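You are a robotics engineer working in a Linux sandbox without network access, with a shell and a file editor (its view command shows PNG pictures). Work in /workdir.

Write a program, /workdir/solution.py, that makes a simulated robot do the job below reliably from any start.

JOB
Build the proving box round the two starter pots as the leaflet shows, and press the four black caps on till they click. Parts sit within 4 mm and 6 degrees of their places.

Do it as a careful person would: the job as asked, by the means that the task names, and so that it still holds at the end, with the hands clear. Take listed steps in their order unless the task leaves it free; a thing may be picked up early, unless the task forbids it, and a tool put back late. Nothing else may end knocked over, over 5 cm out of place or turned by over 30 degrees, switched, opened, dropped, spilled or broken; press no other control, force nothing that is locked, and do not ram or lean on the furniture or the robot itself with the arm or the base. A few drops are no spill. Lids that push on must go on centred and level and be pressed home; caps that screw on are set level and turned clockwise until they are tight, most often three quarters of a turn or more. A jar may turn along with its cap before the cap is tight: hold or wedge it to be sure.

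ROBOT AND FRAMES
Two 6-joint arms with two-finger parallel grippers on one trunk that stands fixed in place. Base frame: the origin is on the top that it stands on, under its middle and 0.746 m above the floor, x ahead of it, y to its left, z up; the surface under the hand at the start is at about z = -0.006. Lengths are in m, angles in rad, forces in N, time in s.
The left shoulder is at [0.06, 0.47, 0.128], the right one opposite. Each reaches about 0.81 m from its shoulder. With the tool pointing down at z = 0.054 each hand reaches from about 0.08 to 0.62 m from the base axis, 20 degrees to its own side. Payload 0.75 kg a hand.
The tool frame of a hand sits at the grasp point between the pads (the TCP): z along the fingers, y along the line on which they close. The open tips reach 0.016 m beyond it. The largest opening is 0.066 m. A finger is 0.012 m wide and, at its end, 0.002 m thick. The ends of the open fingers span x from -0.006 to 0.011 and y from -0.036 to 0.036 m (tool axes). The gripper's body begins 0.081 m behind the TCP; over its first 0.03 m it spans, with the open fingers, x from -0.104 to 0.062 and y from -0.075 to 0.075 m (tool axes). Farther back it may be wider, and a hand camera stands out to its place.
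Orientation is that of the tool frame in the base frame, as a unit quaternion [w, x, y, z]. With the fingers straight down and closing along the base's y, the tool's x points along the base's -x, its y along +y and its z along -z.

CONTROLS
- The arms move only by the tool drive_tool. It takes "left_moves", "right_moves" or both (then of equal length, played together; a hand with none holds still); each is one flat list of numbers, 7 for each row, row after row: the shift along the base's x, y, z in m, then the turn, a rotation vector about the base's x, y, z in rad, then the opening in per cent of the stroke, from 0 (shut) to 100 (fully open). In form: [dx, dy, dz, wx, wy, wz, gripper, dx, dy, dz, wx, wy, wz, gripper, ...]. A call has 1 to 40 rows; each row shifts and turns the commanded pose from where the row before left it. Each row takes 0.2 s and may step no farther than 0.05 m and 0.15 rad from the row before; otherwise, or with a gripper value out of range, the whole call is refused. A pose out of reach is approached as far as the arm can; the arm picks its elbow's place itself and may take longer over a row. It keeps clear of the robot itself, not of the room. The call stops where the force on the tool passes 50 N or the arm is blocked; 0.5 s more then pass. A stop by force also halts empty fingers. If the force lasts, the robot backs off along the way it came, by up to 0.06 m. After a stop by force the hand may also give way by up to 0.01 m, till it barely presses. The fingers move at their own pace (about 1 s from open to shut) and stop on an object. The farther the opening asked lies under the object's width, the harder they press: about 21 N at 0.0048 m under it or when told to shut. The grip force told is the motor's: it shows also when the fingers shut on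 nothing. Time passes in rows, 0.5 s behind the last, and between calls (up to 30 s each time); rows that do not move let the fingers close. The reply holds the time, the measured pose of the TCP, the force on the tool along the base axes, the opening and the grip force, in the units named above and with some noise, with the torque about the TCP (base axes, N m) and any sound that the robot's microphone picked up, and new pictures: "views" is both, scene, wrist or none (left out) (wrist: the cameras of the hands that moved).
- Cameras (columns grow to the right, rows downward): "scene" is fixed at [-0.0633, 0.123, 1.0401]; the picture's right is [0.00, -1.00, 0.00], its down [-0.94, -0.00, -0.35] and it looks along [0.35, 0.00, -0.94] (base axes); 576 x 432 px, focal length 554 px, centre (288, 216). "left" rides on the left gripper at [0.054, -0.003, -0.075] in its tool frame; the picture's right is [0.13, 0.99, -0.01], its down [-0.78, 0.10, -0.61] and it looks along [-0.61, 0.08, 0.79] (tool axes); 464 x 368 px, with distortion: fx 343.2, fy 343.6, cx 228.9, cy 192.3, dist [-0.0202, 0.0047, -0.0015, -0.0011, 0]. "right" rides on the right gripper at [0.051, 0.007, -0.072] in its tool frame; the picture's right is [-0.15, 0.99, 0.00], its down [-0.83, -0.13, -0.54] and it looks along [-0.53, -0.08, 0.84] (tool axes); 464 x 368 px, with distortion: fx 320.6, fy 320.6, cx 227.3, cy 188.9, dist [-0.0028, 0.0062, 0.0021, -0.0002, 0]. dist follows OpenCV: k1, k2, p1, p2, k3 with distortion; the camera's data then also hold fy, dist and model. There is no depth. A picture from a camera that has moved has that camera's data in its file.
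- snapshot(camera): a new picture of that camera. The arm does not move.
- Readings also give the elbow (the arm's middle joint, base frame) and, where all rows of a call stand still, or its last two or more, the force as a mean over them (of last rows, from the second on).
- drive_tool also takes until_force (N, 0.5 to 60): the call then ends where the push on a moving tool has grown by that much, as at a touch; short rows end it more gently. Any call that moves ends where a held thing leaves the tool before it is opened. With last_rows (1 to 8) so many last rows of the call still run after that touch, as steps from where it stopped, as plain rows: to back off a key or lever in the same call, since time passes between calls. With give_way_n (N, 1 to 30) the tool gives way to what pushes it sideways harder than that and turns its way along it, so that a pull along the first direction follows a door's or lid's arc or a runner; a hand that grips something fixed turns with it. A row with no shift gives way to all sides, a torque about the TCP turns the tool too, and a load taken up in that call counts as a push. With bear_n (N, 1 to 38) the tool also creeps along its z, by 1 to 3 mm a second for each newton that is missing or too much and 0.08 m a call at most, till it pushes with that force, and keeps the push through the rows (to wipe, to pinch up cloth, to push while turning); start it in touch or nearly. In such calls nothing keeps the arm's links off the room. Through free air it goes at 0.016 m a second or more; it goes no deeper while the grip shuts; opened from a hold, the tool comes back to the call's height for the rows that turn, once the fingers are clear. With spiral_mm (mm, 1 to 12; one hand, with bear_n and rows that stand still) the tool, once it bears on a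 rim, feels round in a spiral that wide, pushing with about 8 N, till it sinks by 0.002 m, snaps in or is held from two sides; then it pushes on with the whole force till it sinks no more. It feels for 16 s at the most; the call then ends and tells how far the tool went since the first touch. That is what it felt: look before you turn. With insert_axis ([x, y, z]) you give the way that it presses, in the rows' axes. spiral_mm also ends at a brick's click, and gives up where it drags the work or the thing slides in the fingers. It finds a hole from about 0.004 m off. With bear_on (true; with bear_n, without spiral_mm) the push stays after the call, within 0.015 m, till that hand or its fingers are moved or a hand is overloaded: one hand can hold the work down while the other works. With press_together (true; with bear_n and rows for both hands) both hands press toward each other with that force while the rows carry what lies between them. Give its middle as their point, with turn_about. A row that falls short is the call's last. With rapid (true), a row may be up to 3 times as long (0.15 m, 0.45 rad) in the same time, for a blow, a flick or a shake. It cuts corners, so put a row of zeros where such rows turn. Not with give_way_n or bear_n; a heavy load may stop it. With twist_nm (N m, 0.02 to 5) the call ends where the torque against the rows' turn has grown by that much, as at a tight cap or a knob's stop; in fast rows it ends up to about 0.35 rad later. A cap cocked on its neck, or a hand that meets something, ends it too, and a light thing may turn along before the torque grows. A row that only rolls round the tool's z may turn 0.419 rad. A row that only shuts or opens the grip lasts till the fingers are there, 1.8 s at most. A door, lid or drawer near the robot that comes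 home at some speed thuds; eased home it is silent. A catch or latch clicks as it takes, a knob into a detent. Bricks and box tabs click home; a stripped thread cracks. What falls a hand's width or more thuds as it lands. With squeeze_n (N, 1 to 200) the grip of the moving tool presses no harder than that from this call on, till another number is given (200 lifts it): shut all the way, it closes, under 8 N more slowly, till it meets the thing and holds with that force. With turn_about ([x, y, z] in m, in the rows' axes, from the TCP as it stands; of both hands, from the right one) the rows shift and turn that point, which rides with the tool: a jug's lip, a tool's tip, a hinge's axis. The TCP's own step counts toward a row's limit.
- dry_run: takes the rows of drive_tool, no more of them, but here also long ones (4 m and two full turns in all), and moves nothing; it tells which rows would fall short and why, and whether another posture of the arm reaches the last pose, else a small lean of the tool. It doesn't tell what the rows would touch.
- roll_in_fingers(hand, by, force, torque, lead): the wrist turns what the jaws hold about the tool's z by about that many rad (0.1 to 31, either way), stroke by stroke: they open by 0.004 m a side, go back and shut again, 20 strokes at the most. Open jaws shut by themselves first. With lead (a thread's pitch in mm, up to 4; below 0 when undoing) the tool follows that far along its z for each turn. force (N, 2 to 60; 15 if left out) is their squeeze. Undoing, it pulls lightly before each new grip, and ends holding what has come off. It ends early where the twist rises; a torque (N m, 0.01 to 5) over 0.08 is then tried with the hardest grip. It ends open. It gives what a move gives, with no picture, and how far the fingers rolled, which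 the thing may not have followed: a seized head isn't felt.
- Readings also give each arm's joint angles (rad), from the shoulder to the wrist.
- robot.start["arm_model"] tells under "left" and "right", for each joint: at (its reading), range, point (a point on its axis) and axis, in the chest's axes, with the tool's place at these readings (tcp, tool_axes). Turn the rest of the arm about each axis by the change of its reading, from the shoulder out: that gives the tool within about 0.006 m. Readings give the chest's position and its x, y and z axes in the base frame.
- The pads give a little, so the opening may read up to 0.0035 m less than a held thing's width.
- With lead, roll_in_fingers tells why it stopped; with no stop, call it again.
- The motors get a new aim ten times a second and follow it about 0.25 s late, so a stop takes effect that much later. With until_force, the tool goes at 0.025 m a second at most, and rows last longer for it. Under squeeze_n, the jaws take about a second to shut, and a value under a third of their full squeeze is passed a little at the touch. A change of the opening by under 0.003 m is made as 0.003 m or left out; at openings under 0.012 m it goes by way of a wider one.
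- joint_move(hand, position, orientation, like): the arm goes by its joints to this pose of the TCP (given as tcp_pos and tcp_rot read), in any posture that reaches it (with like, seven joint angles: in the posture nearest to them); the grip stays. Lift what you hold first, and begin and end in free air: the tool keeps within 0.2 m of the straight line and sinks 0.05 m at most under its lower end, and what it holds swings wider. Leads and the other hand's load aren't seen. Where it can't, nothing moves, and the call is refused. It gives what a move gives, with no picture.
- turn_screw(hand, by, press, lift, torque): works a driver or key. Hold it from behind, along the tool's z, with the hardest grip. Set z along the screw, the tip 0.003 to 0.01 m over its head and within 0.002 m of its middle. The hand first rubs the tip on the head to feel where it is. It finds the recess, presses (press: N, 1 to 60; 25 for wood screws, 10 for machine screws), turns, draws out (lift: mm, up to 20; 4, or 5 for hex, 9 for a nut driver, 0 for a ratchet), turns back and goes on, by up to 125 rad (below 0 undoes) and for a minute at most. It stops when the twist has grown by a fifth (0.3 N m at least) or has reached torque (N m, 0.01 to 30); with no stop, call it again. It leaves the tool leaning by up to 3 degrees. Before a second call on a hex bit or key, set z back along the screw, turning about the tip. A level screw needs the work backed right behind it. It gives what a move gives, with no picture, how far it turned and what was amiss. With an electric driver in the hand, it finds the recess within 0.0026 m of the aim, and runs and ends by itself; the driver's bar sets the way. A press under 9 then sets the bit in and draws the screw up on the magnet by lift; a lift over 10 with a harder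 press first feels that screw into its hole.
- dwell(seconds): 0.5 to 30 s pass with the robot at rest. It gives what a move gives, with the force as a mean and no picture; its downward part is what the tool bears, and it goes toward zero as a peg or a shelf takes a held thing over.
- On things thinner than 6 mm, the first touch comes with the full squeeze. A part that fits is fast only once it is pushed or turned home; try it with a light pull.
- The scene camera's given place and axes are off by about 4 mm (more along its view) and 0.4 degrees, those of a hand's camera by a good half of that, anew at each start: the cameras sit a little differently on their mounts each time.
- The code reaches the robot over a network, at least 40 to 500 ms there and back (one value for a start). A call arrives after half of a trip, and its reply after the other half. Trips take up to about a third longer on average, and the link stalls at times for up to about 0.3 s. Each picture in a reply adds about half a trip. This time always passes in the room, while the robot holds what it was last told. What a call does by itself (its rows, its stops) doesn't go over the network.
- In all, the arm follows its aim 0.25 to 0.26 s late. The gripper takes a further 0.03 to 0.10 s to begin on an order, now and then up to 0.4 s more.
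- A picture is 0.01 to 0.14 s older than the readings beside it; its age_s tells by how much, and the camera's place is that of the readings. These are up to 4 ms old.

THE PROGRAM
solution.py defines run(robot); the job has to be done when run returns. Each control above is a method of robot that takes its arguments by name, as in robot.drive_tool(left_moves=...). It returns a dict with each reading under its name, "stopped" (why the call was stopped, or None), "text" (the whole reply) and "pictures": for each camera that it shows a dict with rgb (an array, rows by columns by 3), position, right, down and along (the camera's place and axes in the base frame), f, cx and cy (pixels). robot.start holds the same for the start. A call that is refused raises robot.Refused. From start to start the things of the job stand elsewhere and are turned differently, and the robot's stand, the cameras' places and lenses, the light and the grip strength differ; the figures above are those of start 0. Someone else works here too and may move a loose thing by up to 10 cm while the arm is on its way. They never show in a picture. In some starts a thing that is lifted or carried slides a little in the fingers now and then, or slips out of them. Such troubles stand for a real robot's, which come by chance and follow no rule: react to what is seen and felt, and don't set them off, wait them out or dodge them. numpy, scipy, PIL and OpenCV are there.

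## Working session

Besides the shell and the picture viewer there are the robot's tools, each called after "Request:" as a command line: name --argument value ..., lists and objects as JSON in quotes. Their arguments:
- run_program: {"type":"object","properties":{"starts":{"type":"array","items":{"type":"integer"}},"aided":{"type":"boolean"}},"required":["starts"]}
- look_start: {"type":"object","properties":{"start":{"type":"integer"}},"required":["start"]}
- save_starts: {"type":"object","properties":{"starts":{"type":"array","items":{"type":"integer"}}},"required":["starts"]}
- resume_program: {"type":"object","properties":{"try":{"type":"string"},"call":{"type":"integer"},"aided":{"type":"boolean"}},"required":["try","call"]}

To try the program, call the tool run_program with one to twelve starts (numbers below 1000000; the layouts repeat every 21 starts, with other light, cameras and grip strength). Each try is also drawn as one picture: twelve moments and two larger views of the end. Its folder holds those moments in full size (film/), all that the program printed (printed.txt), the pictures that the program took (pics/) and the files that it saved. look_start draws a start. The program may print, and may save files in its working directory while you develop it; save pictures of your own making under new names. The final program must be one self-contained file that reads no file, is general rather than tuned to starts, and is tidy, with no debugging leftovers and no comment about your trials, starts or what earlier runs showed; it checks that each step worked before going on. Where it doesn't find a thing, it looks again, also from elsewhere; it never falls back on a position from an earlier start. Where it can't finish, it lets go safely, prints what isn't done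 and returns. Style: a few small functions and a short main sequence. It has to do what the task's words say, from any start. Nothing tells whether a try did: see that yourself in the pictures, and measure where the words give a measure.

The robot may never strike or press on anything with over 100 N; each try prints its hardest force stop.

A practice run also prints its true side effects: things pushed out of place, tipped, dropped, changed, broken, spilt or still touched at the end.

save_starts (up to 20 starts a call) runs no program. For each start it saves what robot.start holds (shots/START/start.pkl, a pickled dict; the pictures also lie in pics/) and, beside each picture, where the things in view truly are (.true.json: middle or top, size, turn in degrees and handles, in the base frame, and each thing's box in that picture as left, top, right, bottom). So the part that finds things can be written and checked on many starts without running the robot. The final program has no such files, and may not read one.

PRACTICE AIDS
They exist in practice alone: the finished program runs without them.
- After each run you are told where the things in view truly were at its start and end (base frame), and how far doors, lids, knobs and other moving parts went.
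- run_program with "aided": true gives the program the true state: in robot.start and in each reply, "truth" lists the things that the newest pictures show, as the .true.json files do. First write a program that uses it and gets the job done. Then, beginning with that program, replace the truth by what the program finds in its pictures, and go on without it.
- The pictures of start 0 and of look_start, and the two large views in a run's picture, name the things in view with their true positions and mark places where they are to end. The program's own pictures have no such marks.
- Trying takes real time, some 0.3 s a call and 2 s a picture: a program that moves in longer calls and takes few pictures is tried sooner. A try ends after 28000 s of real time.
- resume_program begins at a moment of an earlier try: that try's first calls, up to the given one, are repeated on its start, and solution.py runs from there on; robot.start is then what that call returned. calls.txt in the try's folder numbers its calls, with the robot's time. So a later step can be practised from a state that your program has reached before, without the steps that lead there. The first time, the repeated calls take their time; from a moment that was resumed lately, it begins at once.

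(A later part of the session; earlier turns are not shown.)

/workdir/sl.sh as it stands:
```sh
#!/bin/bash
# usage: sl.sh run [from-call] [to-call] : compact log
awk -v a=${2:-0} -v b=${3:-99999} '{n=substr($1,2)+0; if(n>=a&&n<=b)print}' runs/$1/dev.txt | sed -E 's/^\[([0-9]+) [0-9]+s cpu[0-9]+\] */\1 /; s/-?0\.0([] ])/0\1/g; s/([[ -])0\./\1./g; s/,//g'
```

Request:
run_program --starts '[4,5,6,8,9,11,12,14,15,19]'

```text
start 4: the program ran to its end; ended at 1977 s after 839 calls; force stops 0; side effects: none; picture: runs/017_start4/film.png
truly, at the start (base frame, m): proving box base middle [0.344, 0.176, 0.012], turned -88.0 degrees; water dish middle [0.217, 0.52, 0.013], turned -87.0 degrees; pot shelf middle [0.321, 0.524, 0.031], turned -88.0 degrees; rye starter pot middle [0.234, 0.366, 0.037], turned -88.0 degrees; wheat starter pot middle [0.327, 0.369, 0.037], turned -88.0 degrees; corner post middle [0.303, -0.006, 0.073], turned -88.0 degrees; corner post middle [0.306, -0.076, 0.073], turned 2.0 degrees; corner post middle [0.308, -0.146, 0.073], turned -88.0 degrees; corner post middle [0.311, -0.216, 0.073], turned -171.0 degrees; window pane middle [0.428, -0.047, 0.054], turned -95.0 degrees; end panel middle [0.369, -0.023, 0.054], turned -88.0 degrees; window pane middle [0.494, -0.078, 0.054], turned -68.0 degrees; end panel middle [0.374, -0.152, 0.054], turned -88.0 degrees; proving box lid middle [0.436, 0.464, 0.022], turned 92.0 degrees; post cap middle [0.234, -0.008, 0.013], turned -88.0 degrees; post cap middle [0.237, -0.078, 0.013], turned -88.0 degrees
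truly, at the end (base frame, m): proving box base middle [0.344, 0.176, 0.012], turned -88.0 degrees; corner post middle [0.392, 0.265, 0.077], turned -178.0 degrees; corner post middle [0.289, 0.261, 0.077], turned -88.0 degrees; corner post middle [0.295, 0.086, 0.077], turned 2.0 degrees; window pane middle [0.292, 0.173, 0.075], turned 92.0 degrees; end panel middle [0.34, 0.263, 0.075], turned 2.0 degrees; proving box lid middle [0.343, 0.176, 0.144], turned -88.0 degrees; dial thermometer middle [0.373, 0.176, 0.12], turned 167.0 degrees; post cap middle [0.392, 0.265, 0.144], turned -4.0 degrees; post cap middle [0.289, 0.261, 0.144], turned -132.0 degrees; post cap middle [0.295, 0.086, 0.144], turned 111.0 degrees; post cap middle [0.398, 0.09, 0.144], turned -75.0 degrees; lid board middle [0.349, 0.461, -0.001], turned -88.0 degrees
The box is built and its four caps are pressed on.

start 5: the program ran to its end; ended at 1897 s after 694 calls; force stops 0; side effects: none; picture: runs/017_start5/film.png
truly, at the start (base frame, m): proving box base middle [0.349, 0.179, 0.01], turned -92.0 degrees; water dish middle [0.252, 0.551, 0.011], turned 90.0 degrees; pot shelf middle [0.351, 0.524, 0.028], turned -92.0 degrees; rye starter pot middle [0.253, 0.383, 0.034], turned -92.0 degrees; wheat starter pot middle [0.346, 0.38, 0.034], turned -92.0 degrees; corner post middle [0.298, -0.003, 0.069], turned -92.0 degrees; corner post middle [0.295, -0.071, 0.069], turned -2.0 degrees; corner post middle [0.293, -0.138, 0.069], turned -92.0 degrees; corner post middle [0.313, -0.188, 0.069], turned -172.0 degrees; window pane middle [0.423, -0.061, 0.051], turned -92.0 degrees; end panel middle [0.36, -0.024, 0.051], turned -92.0 degrees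; window pane middle [0.483, -0.063, 0.051], turned -92.0 degrees; end panel middle [0.356, -0.148, 0.051], turned -92.0 degrees; proving box lid middle [0.462, 0.46, 0.02], turned -97.0 degrees; dial thermometer middle [0.411, -0.223, 0.019], turned 167.0 degrees; post cap middle [0.231, -0.001, 0.011], turned -92.0 degrees
truly, at the end (base frame, m): proving box base middle [0.349, 0.179, 0.01], turned -92.0 degrees; pot shelf middle [0.35, 0.178, 0.047], turned 88.0 degrees; corner post middle [0.401, 0.261, 0.073], turned 178.0 degrees; corner post middle [0.302, 0.265, 0.073], turned -92.0 degrees; corner post middle [0.296, 0.096, 0.073], turned -2.0 degrees; end panel middle [0.352, 0.263, 0.071], turned -2.0 degrees; window pane middle [0.299, 0.18, 0.071], turned -92.0 degrees; proving box lid middle [0.349, 0.178, 0.137], turned -92.0 degrees; dial thermometer middle [0.378, 0.176, 0.114], turned 169.0 degrees; post cap middle [0.401, 0.261, 0.137], turned 40.0 degrees; post cap middle [0.302, 0.265, 0.137], turned -26.0 degrees; post cap middle [0.296, 0.096, 0.137], turned 13.0 degrees; post cap middle [0.395, 0.093, 0.137], turned 119.0 degrees; lid board middle [0.374, 0.463, -0.002], turned -92.0 degrees; furniture polish can middle [0.145, 0.222, 0.101], turned -162.0 degrees
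The box is built and its four caps are pressed on.

start 6: the program ran to its end; ended at 1804 s after 774 calls; force stops 0; side effects: none; picture: runs/017_start6/film.png
truly, at the start (base frame, m): proving box base middle [0.349, -0.02, 0.015], turned -85.0 degrees; water dish middle [0.192, 0.332, 0.017], turned -178.0 degrees; pot shelf middle [0.31, 0.326, 0.033], turned -85.0 degrees; rye starter pot middle [0.231, 0.166, 0.039], turned -85.0 degrees; wheat starter pot middle [0.323, 0.174, 0.039], turned -85.0 degrees; corner post middle [0.323, -0.211, 0.071], turned -85.0 degrees; corner post middle [0.328, -0.276, 0.071], turned 5.0 degrees; corner post middle [0.333, -0.34, 0.071], turned -85.0 degrees; corner post middle [0.328, -0.425, 0.071], turned -2.0 degrees; window pane middle [0.449, -0.252, 0.054], turned -85.0 degrees; end panel middle [0.384, -0.224, 0.054], turned -85.0 degrees; window pane middle [0.506, -0.247, 0.054], turned -85.0 degrees; end panel middle [0.394, -0.343, 0.054], turned -85.0 degrees; proving box lid middle [0.427, 0.272, 0.025], turned -87.0 degrees; dial thermometer middle [0.443, -0.401, 0.024], turned 13.0 degrees; post cap middle [0.259, -0.216, 0.016], turned -85.0 degrees
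truly, at the end (base frame, m): proving box base middle [0.349, -0.02, 0.015], turned -85.0 degrees; pot shelf middle [0.349, -0.021, 0.051], turned 95.0 degrees; corner post middle [0.403, -0.097, 0.075], turned 95.0 degrees; corner post middle [0.295, 0.057, 0.075], turned -86.0 degrees; corner post middle [0.39, 0.065, 0.075], turned -175.0 degrees; corner post middle [0.308, -0.106, 0.075], turned 5.0 degrees; end panel middle [0.342, 0.061, 0.073], turned -174.0 degrees; window pane middle [0.301, -0.024, 0.073], turned -85.0 degrees; proving box lid middle [0.349, -0.021, 0.137], turned -85.0 degrees; dial thermometer middle [0.378, -0.019, 0.115], turned 88.0 degrees; post cap middle [0.39, 0.065, 0.137], turned -157.0 degrees; post cap middle [0.403, -0.097, 0.137], turned 42.0 degrees; post cap middle [0.295, 0.057, 0.137], turned 69.0 degrees; post cap middle [0.308, -0.106, 0.137], turned 79.0 degrees; washing-up liquid middle [0.545, -0.56, 0.111], turned 170.0 degrees; pane board middle [0.388, -0.303, 0.019], turned -85.0 degrees
The box is built and its four caps are pressed on.

start 8: the program ran to its end; ended at 2014 s after 918 calls; force stops 0; side effects: none; picture: runs/017_start8/film.png
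truly, at the start (base frame, m): proving box base middle [0.329, -0.096, 0.008], turned -77.0 degrees; water dish middle [0.073, 0.226, 0.005], turned 83.0 degrees; pot shelf middle [0.241, 0.24, 0.025], turned -77.0 degrees; rye starter pot middle [0.182, 0.071, 0.031], turned -77.0 degrees; wheat starter pot middle [0.275, 0.093, 0.031], turned -77.0 degrees; corner post middle [0.331, -0.291, 0.063], turned -77.0 degrees; corner post middle [0.345, -0.353, 0.063], turned 13.0 degrees; corner post middle [0.36, -0.414, 0.063], turned -77.0 degrees; corner post middle [0.374, -0.476, 0.063], turned -167.0 degrees; window pane middle [0.459, -0.313, 0.047], turned -77.0 degrees; end panel middle [0.393, -0.295, 0.047], turned -77.0 degrees; window pane middle [0.514, -0.301, 0.047], turned -77.0 degrees; end panel middle [0.419, -0.409, 0.047], turned -77.0 degrees; proving box lid middle [0.364, 0.214, 0.018], turned 102.0 degrees; dial thermometer middle [0.618, -0.524, 0.007], turned -73.0 degrees; post cap middle [0.27, -0.305, 0.009], turned -77.0 degrees
truly, at the end (base frame, m): proving box base middle [0.329, -0.097, 0.008], turned -77.0 degrees; corner post middle [0.301, -0.184, 0.067], turned 13.0 degrees; corner post middle [0.357, -0.009, 0.067], turned -167.0 degrees; corner post middle [0.392, -0.164, 0.067], turned 103.0 degrees; corner post middle [0.266, -0.03, 0.067], turned -77.0 degrees; end panel middle [0.311, -0.019, 0.065], turned -167.0 degrees; window pane middle [0.283, -0.107, 0.065], turned -77.0 degrees; proving box lid middle [0.33, -0.096, 0.127], turned -77.0 degrees; dial thermometer middle [0.356, -0.09, 0.106], turned 85.0 degrees; post cap middle [0.301, -0.184, 0.127], turned -55.0 degrees; post cap middle [0.392, -0.164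, 0.127], turned 39.0 degrees; post cap middle [0.357, -0.009, 0.127], turned 157.0 degrees; post cap middle [0.266, -0.03, 0.127], turned -158.0 degrees; pane board middle [0.406, -0.371, 0.012], turned -77.0 degrees; lid board middle [0.28, 0.185, -0.003], turned -77.0 degrees
The box is built and its four caps are pressed on.

start 9: the program ran to its end; ended at 1823 s after 752 calls; force stops 0; side effects: none; picture: runs/017_start9/film.png
truly, at the start (base frame, m): proving box base middle [0.338, 0.2, 0.012], turned -89.0 degrees; water dish middle [0.197, 0.55, 0.013], turned 125.0 degrees; pot shelf middle [0.321, 0.545, 0.03], turned -89.0 degrees; rye starter pot middle [0.23, 0.397, 0.036], turned -89.0 degrees; wheat starter pot middle [0.324, 0.399, 0.036], turned -89.0 degrees; corner post middle [0.296, 0.018, 0.072], turned -89.0 degrees; corner post middle [0.298, -0.051, 0.072], turned 1.0 degrees; corner post middle [0.299, -0.121, 0.072], turned -89.0 degrees; corner post middle [0.301, -0.19, 0.072], turned -80.0 degrees; window pane middle [0.428, -0.034, 0.054], turned -89.0 degrees; end panel middle [0.361, 0.0, 0.054], turned -89.0 degrees; window pane middle [0.489, -0.033, 0.054], turned -89.0 degrees; end panel middle [0.364, -0.127, 0.054], turned -89.0 degrees; proving box lid middle [0.435, 0.487, 0.022], turned 91.0 degrees; dial thermometer middle [0.443, -0.16, 0.021], turned -163.0 degrees; post cap middle [0.228, 0.016, 0.013], turned -89.0 degrees
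truly, at the end (base frame, m): proving box base middle [0.338, 0.2, 0.012], turned -89.0 degrees; pot shelf middle [0.339, 0.199, 0.05], turned -89.0 degrees; corner post middle [0.391, 0.115, 0.076], turned 91.0 degrees; corner post middle [0.286, 0.285, 0.076], turned -88.0 degrees; corner post middle [0.29, 0.113, 0.076], turned 1.0 degrees; window pane middle [0.288, 0.199, 0.074], turned 91.0 degrees; end panel middle [0.341, 0.113, 0.074], turned 1.0 degrees; proving box lid middle [0.339, 0.2, 0.142], turned -88.0 degrees; dial thermometer middle [0.37, 0.2, 0.119], turned -7.0 degrees; post cap middle [0.286, 0.285, 0.142], turned -140.0 degrees; post cap middle [0.388, 0.287, 0.142], turned -48.0 degrees; post cap middle [0.391, 0.115, 0.142], turned -146.0 degrees; post cap middle [0.29, 0.113, 0.142], turned 98.0 degrees; lid board middle [0.347, 0.485, -0.001], turned -89.0 degrees
The box is built and its four caps are pressed on.

start 11: the program ran to its end; ended at 2184 s after 873 calls; force stops 0; side effects: none; picture: runs/017_start11/film.png
truly, at the start (base frame, m): proving box base middle [0.342, 0.145, 0.011], turned -91.0 degrees; water dish middle [0.206, 0.509, 0.012], turned -56.0 degrees; pot shelf middle [0.336, 0.492, 0.028], turned -91.0 degrees; rye starter pot middle [0.242, 0.344, 0.034], turned -91.0 degrees; wheat starter pot middle [0.334, 0.343, 0.034], turned -91.0 degrees; corner post middle [0.297, -0.041, 0.068], turned -91.0 degrees; corner post middle [0.296, -0.107, 0.068], turned -1.0 degrees; corner post middle [0.296, -0.172, 0.068], turned -91.0 degrees; corner post middle [0.295, -0.238, 0.068], turned 179.0 degrees; window pane middle [0.42, -0.095, 0.05], turned -91.0 degrees; end panel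 middle [0.358, -0.06, 0.05], turned -91.0 degrees; window pane middle [0.478, -0.095, 0.05], turned -91.0 degrees; end panel middle [0.357, -0.181, 0.05], turned -91.0 degrees; proving box lid middle [0.447, 0.429, 0.021], turned 89.0 degrees; dial thermometer middle [0.12, -0.241, 0.021], turned -159.0 degrees; post cap middle [0.232, -0.04, 0.012], turned -91.0 degrees
truly, at the end (base frame, m): proving box base middle [0.342, 0.145, 0.011], turned -91.0 degrees; corner post middle [0.294, 0.228, 0.071], turned -91.0 degrees; corner post middle [0.292, 0.064, 0.071], turned -1.0 degrees; window pane middle [0.294, 0.146, 0.069], turned -91.0 degrees; proving box lid middle [0.342, 0.144, 0.134], turned -91.0 degrees; dial thermometer middle [0.37, 0.144, 0.111], turned 44.0 degrees; post cap middle [0.391, 0.227, 0.134], turned 25.0 degrees; post cap middle [0.294, 0.228, 0.134], turned -97.0 degrees; post cap middle [0.292, 0.064, 0.134], turned -66.0 degrees; post cap middle [0.389, 0.062, 0.134], turned -10.0 degrees; lid board middle [0.36, 0.43, -0.001], turned -91.0 degrees
The box is built and its four caps are pressed on.

start 12: the program ran to its end; ended at 2060 s after 895 calls; force stops 0; side effects: none; picture: runs/017_start12/film.png
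truly, at the start (base frame, m): proving box base middle [0.304, -0.087, 0.01], turned -76.0 degrees; water dish middle [0.098, 0.235, 0.01], turned 62.0 degrees; pot shelf middle [0.208, 0.247, 0.027], turned -76.0 degrees; rye starter pot middle [0.151, 0.077, 0.032], turned -76.0 degrees; wheat starter pot middle [0.245, 0.101, 0.032], turned -76.0 degrees; corner post middle [0.307, -0.278, 0.068], turned -76.0 degrees; corner post middle [0.324, -0.342, 0.068], turned 14.0 degrees; corner post middle [0.34, -0.406, 0.068], turned -76.0 degrees; corner post middle [0.357, -0.471, 0.068], turned -166.0 degrees; window pane middle [0.442, -0.298, 0.05], turned -76.0 degrees; end panel middle [0.372, -0.28, 0.05], turned -76.0 degrees; window pane middle [0.499, -0.283, 0.05], turned -76.0 degrees; end panel middle [0.402, -0.399, 0.05], turned -76.0 degrees; proving box lid middle [0.348, 0.205, 0.019], turned 103.0 degrees; dial thermometer middle [0.536, -0.468, 0.019], turned -126.0 degrees; post cap middle [0.244, -0.294, 0.011], turned -76.0 degrees
truly, at the end (base frame, m): proving box base middle [0.304, -0.087, 0.01], turned -76.0 degrees; pot shelf middle [0.304, -0.087, 0.047], turned 104.0 degrees; corner post middle [0.372, -0.156, 0.072], turned 104.0 degrees; corner post middle [0.331, 0.005, 0.072], turned -166.0 degrees; corner post middle [0.236, -0.019, 0.072], turned -76.0 degrees; corner post middle [0.277, -0.18, 0.072], turned 14.0 degrees; end panel middle [0.324, -0.168, 0.07], turned -166.0 degrees; window pane middle [0.257, -0.1, 0.07], turned -76.0 degrees; end panel middle [0.283, -0.007, 0.07], turned 14.0 degrees; proving box lid middle [0.303, -0.088, 0.135], turned -75.0 degrees; dial thermometer middle [0.331, -0.081, 0.112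], turned 150.0 degrees; post cap middle [0.236, -0.019, 0.135], turned 19.0 degrees; post cap middle [0.372, -0.156, 0.135], turned 41.0 degrees; post cap middle [0.277, -0.18, 0.135], turned -139.0 degrees; post cap middle [0.331, 0.005, 0.135], turned 142.0 degrees; pane board middle [0.385, -0.363, 0.014], turned -76.0 degrees
The box is built and its four caps are pressed on.

start 14: the program ran to its end; ended at 1855 s after 776 calls; force stops 0; side effects: none; picture: runs/017_start14/film.png
truly, at the start (base frame, m): proving box base middle [0.353, 0.132, 0.016], turned -100.0 degrees; water dish middle [0.283, 0.543, 0.016], turned 59.0 degrees; pot shelf middle [0.405, 0.476, 0.033], turned -100.0 degrees; rye starter pot middle [0.288, 0.342, 0.039], turned -100.0 degrees; wheat starter pot middle [0.378, 0.326, 0.039], turned -100.0 degrees; corner post middle [0.276, -0.038, 0.076], turned -100.0 degrees; corner post middle [0.264, -0.107, 0.076], turned -10.0 degrees; corner post middle [0.251, -0.175, 0.076], turned -100.0 degrees; corner post middle [0.26, -0.235, 0.076], turned 172.0 degrees; window pane middle [0.395, -0.116, 0.058], turned -100.0 degrees; end panel middle [0.336, -0.069, 0.058], turned -100.0 degrees; window pane middle [0.455, -0.127, 0.058], turned -100.0 degrees; end panel middle [0.313, -0.194, 0.058], turned -100.0 degrees; proving box lid middle [0.509, 0.393, 0.025], turned 80.0 degrees; dial thermometer middle [0.412, -0.234, 0.025], turned 99.0 degrees; post cap middle [0.209, -0.026, 0.017], turned -100.0 degrees
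truly, at the end (base frame, m): proving box base middle [0.353, 0.132, 0.016], turned -100.0 degrees; corner post middle [0.318, 0.226, 0.08], turned -100.0 degrees; corner post middle [0.288, 0.056, 0.08], turned -12.0 degrees; corner post middle [0.388, 0.038, 0.08], turned 80.0 degrees; window pane middle [0.304, 0.141, 0.078], turned -100.0 degrees; end panel middle [0.338, 0.046, 0.078], turned -10.0 degrees; proving box lid middle [0.353, 0.132, 0.146], turned -101.0 degrees; dial thermometer middle [0.383, 0.126, 0.123], turned 161.0 degrees; post cap middle [0.318, 0.226, 0.146], turned -55.0 degrees; post cap middle [0.388, 0.038, 0.146], turned 69.0 degrees; post cap middle [0.288, 0.056, 0.146], turned 179.0 degrees; post cap middle [0.419, 0.208, 0.146], turned 101.0 degrees; washing-up liquid middle [0.383, -0.44, 0.111], turned -41.0 degrees; kitchen roll middle [0.369, 0.695, 0.113], turned 2.0 degrees; lid board middle [0.418, 0.41, 0.003], turned -100.0 degrees; pane board middle [0.318, -0.152, 0.021], turned -100.0 degrees
The box is built and its four caps are pressed on.

start 15: the program ran to its end; ended at 1742 s after 740 calls; force stops 0; side effects: none; picture: runs/017_start15/film.png
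truly, at the start (base frame, m): proving box base middle [0.343, 0.122, 0.014], turned -103.0 degrees; water dish middle [0.293, 0.527, 0.015], turned -90.0 degrees; pot shelf middle [0.414, 0.463, 0.031], turned -103.0 degrees; rye starter pot middle [0.293, 0.335, 0.037], turned -103.0 degrees; wheat starter pot middle [0.379, 0.315, 0.037], turned -103.0 degrees; corner post middle [0.258, -0.05, 0.071], turned -103.0 degrees; corner post middle [0.243, -0.114, 0.071], turned -13.0 degrees; corner post middle [0.228, -0.177, 0.071], turned -103.0 degrees; corner post middle [0.213, -0.241, 0.071], turned -12.0 degrees; window pane middle [0.366, -0.129, 0.053], turned -103.0 degrees; end panel middle [0.313, -0.082, 0.053], turned -103.0 degrees; window pane middle [0.422, -0.142, 0.053], turned -103.0 degrees; end panel middle [0.286, -0.199, 0.053], turned -103.0 degrees; proving box lid middle [0.505, 0.377, 0.024], turned 77.0 degrees; dial thermometer middle [0.418, -0.28, 0.023], turned -72.0 degrees; post cap middle [0.196, -0.035, 0.015], turned -103.0 degrees
truly, at the end (base frame, m): proving box base middle [0.343, 0.122, 0.014], turned -103.0 degrees; water dish middle [0.343, 0.121, 0.034], turned -103.0 degrees; pot shelf middle [0.344, 0.122, 0.05], turned -103.0 degrees; rye starter pot middle [0.353, 0.157, 0.079], turned -104.0 degrees; wheat starter pot middle [0.336, 0.086, 0.079], turned -103.0 degrees; corner post middle [0.315, 0.213, 0.074], turned -103.0 degrees; corner post middle [0.409, 0.191, 0.074], turned 167.0 degrees; corner post middle [0.371, 0.032, 0.074], turned 78.0 degrees; corner post middle [0.277, 0.054, 0.074], turned -13.0 degrees; end panel middle [0.362, 0.202, 0.073], turned -13.0 degrees; window pane middle [0.296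, 0.133, 0.073], turned -104.0 degrees; end panel middle [0.323, 0.043, 0.073], turned -13.0 degrees; proving box lid middle [0.343, 0.123, 0.136], turned -103.0 degrees; dial thermometer middle [0.37, 0.116, 0.114], turned -149.0 degrees; post cap middle [0.315, 0.213, 0.136], turned -71.0 degrees; post cap middle [0.371, 0.032, 0.136], turned 147.0 degrees
The box is built and its four caps are pressed on.

start 19: the program ran to its end; ended at 3116 s after 1071 calls; force stops 2, the hardest at 70 N; side effects: none; picture: runs/017_start19/film.png
truly, at the start (base frame, m): proving box base middle [0.341, 0.024, 0.013], turned -98.0 degrees; water dish middle [0.279, 0.394, 0.015], turned 90.0 degrees; pot shelf middle [0.379, 0.368, 0.031], turned -98.0 degrees; rye starter pot middle [0.264, 0.236, 0.036], turned -98.0 degrees; wheat starter pot middle [0.358, 0.222, 0.036], turned -98.0 degrees; corner post middle [0.272, -0.156, 0.069], turned -98.0 degrees; corner post middle [0.263, -0.22, 0.069], turned -8.0 degrees; corner post middle [0.254, -0.284, 0.069], turned -98.0 degrees; corner post middle [0.266, -0.341, 0.069], turned 180.0 degrees; window pane middle [0.386, -0.224, 0.052], turned -98.0 degrees; end panel middle [0.329, -0.183, 0.052], turned -98.0 degrees; window pane middle [0.442, -0.233, 0.052], turned -98.0 degrees; end panel middle [0.312, -0.3, 0.052], turned -98.0 degrees; proving box lid middle [0.481, 0.288, 0.023], turned -97.0 degrees; dial thermometer middle [0.432, -0.357, 0.022], turned -123.0 degrees; post cap middle [0.209, -0.147, 0.014], turned -98.0 degrees
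truly, at the end (base frame, m): proving box base middle [0.341, 0.024, 0.013], turned -98.0 degrees; corner post middle [0.399, 0.097, 0.073], turned 172.0 degrees; corner post middle [0.305, 0.111, 0.073], turned -98.0 degrees; corner post middle [0.376, -0.063, 0.073], turned 82.0 degrees; corner post middle [0.282, -0.049, 0.073], turned -8.0 degrees; end panel middle [0.352, 0.104, 0.071], turned -8.0 degrees; window pane middle [0.293, 0.031, 0.071], turned -98.0 degrees; end panel middle [0.328, -0.056, 0.071], turned 172.0 degrees; proving box lid middle [0.341, 0.024, 0.134], turned -98.0 degrees; post cap middle [0.376, -0.063, 0.134], turned 34.0 degrees; post cap middle [0.305, 0.111, 0.134], turned 20.0 degrees; post cap middle [0.282, -0.049, 0.134], turned 74.0 degrees; post cap middle [0.399, 0.097, 0.134], turned -96.0 degrees; lid board middle [0.396, 0.304, 0.002], turned -98.0 degrees; pane board middle [0.315, -0.261, 0.017], turned -98.0 degrees
Not done: thermometer. The first of these failed because the right arm was stopped: stopped in row 6 (right hand): the force on the tool passed its limit at 70 N (the readings are from after the stop); the commanded pose is now the measured one.
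```

```bash
cd /workdir && mkdir -p bak/r17 && cp src/*.py bak/r17/; for d in runs/017_start*; do echo "== $d misses $(grep -c MISSED $d/dev.txt)"; ./sl.sh $(basename $d) | grep -E "TROUBLE|OFF|NOTFOUND|Trace|Error|PLAN table|PUSH [^c]|TEXT" | grep -v "heard: snap" | cut -c1-150 | head -24; done
```

```text
== runs/017_start11 misses 1
814 PLAN table left 1.81 lean 127 [121.3 -240 48.2]
== runs/017_start12 misses 5
142 TROUBLE it is not where it was @ lose<approach<pick<move<fill
== runs/017_start14 misses 0
== runs/017_start15 misses 1
79 TROUBLE it is not where it was @ lose<approach<pick<move<fill
== runs/017_start19 misses 3
788 TEXT stopped in row 7 (right hand): the held thing left the tool; the commanded pose is now the measured one
788 TROUBLE it slipped out of the fingers @ lose<heed<send<follow<travel<bring_over
800 NOTFOUND THERMOMETER  [23 21 20 16]
800 NOTFOUND THERMOMETER {'fallen': True} [29 26 24 15]
800 TROUBLE it is not to be seen @ fill<persist<build<run<run<<module>
865 NOTFOUND THERMOMETER  [43 36 32 32]
865 NOTFOUND THERMOMETER {'fallen': True} [43 36 33 7]
865 TROUBLE it is not to be seen @ fill<persist<build<run<run<<module>
932 NOTFOUND THERMOMETER  [30 26 25 25]
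932 NOTFOUND THERMOMETER {'fallen': True} [26 26 26 21]
932 TROUBLE it is not to be seen @ fill<persist<build<run<run<<module>
1000 NOTFOUND THERMOMETER  [35 29 29 24]
1000 NOTFOUND THERMOMETER {'fallen': True} [33 32 24 23]
1000 TROUBLE it is not to be seen @ fill<persist<build<run<run<<module>
1065 NOTFOUND THERMOMETER  [29 28 26 22]
1067 TEXT stops so far: 1
1067 TEXT stopped in row 40 (right hand): the arm was blocked (hand on something outside); the commanded pose is now the measured one
1067 TROUBLE the right arm was stopped: stopped in row 40 (right hand): the arm was blocked (hand on something outside); the commanded pose is now the
1068 TEXT stops so far: 2 the hardest at 62 N
1068 TEXT stopped in row 7 (right hand): the force on the tool passed its limit at 62 N (the readings are from after the stop); the commanded pose is 
1068 TROUBLE the right arm was stopped: stopped in row 7 (right hand): the force on the tool passed its limit at 62 N (the readings are from after the
1069 TEXT stops so far: 3 the hardest at 70 N
1069 TEXT stopped in row 6 (right hand): the force on the tool passed its limit at 70 N (the readings are from after the stop); the commanded pose is 
1069 TROUBLE the right arm was stopped: stopped in row 6 (right hand): the force on the tool passed its limit at 70 N (the readings are from after the
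== runs/017_start4 misses 8
687 TROUBLE it is not where it was @ lose<approach<pick<move<fill
== runs/017_start5 misses 1
545 TROUBLE it is not where it was @ lose<approach<pick<move<fill
== runs/017_start6 misses 2
148 TROUBLE the fingers missed it @ lose<pick<move<fill
749 TEXT the right wrist leant on something up to 8 N
750 TEXT the right wrist leant on something up to 5 N
== runs/017_start8 misses 4
569 TROUBLE it sits badly in the fingers @ bring_over<place<move<fill
571 TROUBLE it sits badly in the fingers @ bring_over<place<move<fill
853 PLAN table right .59 lean 97 [588.9 -542.1 4.0]
887 FINAL table OFF [2.6 -4.3 1.8][2.6 -.3 -2.3] doubt .61
== runs/017_start9 misses 1
```

```bash
cd /workdir && for d in runs/017_start*; do echo -n "$(basename $d): "; grep -E " bear " $d/dev.txt | awk '{split($(NF-1),a,":"); printf "%s F%s d%s | ", $5, a[1], a[2]}'; echo; done
```

```text
017_start11: lean0 F20 d0.8 | lean7 F13 d0.3 | lean15 F44 d4.4 | lean1 F16 d0.6 | lean15 F41 d5.1 | lean15 F29 d2.5 | 
017_start12: lean0 F20 d0.2 | lean22 F41 d4.5 | lean7 F28 d2.2 | lean7 F27 d0.5 | 
017_start14: lean1 F22 d0.2 | lean7 F18 d1.2 | lean1 F30 d0.3 | lean14 F22 d1.9 | 
017_start15: lean22 F35 d4.0 | lean0 F32 d0.1 | lean1 F31 d0.2 | lean1 F28 d0.4 | 
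017_start19: lean7 F8 d1.5 | lean15 F5 d1.0 | lean7 F10 d1.5 | lean1 F11 d0.8 | 
017_start4: lean1 F21 d0.2 | lean15 F25 d1.8 | lean22 F19 d2.6 | lean0 F24 d0.4 | 
017_start5: lean0 F10 d0.8 | lean7 F6 d0.8 | lean14 F17 d1.1 | 
017_start6: lean7 F27 d0.9 | lean7 F21 d0.4 | lean22 F27 d3.9 | lean0 F28 d0.5 | 
017_start8: lean7 F29 d1.0 | lean0 F27 d0.6 | lean7 F24 d1.1 | lean22 F33 d4.6 | 
017_start9: lean8 F12 d0.1 | lean0 F13 d0.3 | lean0 F12 d0.1 | lean7 F15 d0.8 | 
```

```bash
cd /workdir && ls && wc -l src/*.py && ls runs | tail -30
```

```text
bak
build.py
colours.pkl
core.py
dbg.py
e1.py
ed.py
fake.py
lf.py
pics
pnp18.pkl
pnp19.pkl
rp.py
runs
shots
sl.sh
sm.sh
solution.py
src
start0
sv.py
t1.py
t10.py
t11.py
t12.py
t13.py
t14.py
t15.py
t16.py
t17.py
t18.py
t19.py
t2.py
t20.py
t21.py
t22.py
t23.py
t24.py
t25.py
t26.py
t27.py
t28.py
t29.py
t3.py
t30.py
t31.py
t32.py
t33.py
t34.py
t35.py
t36.py
t37.py
t38.py
t4.py
t5.py
t6.py
t7.py
t8.py
t9.py
tools.py
   159 src/a_math.py
   198 src/b_shapes.py
   187 src/c_world.py
   255 src/d_vision.py
   206 src/e_arm.py
   159 src/f_plan.py
   130 src/h_parts.py
    99 src/i_moves.py
   266 src/j_handle.py
   290 src/k_find.py
    48 src/kin.py
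    96 src/l_survey.py
    91 src/m_job.py
   102 src/z_dev.py
    32 src/z_run1.py
     7 src/z_run2.py
    20 src/z_run3.py
  2345 total
013_start13
013_start16
013_start18
013_start5
013_start7
014_start0
014_start1
014_start13
014_start2
014_start3
014_start7
015_start0
015_start10
015_start13
015_start4
015_start5
015_start6
015_start8
015_start9
016_start4
017_start11
017_start12
017_start14
017_start15
017_start19
017_start4
017_start5
017_start6
017_start8
017_start9
```

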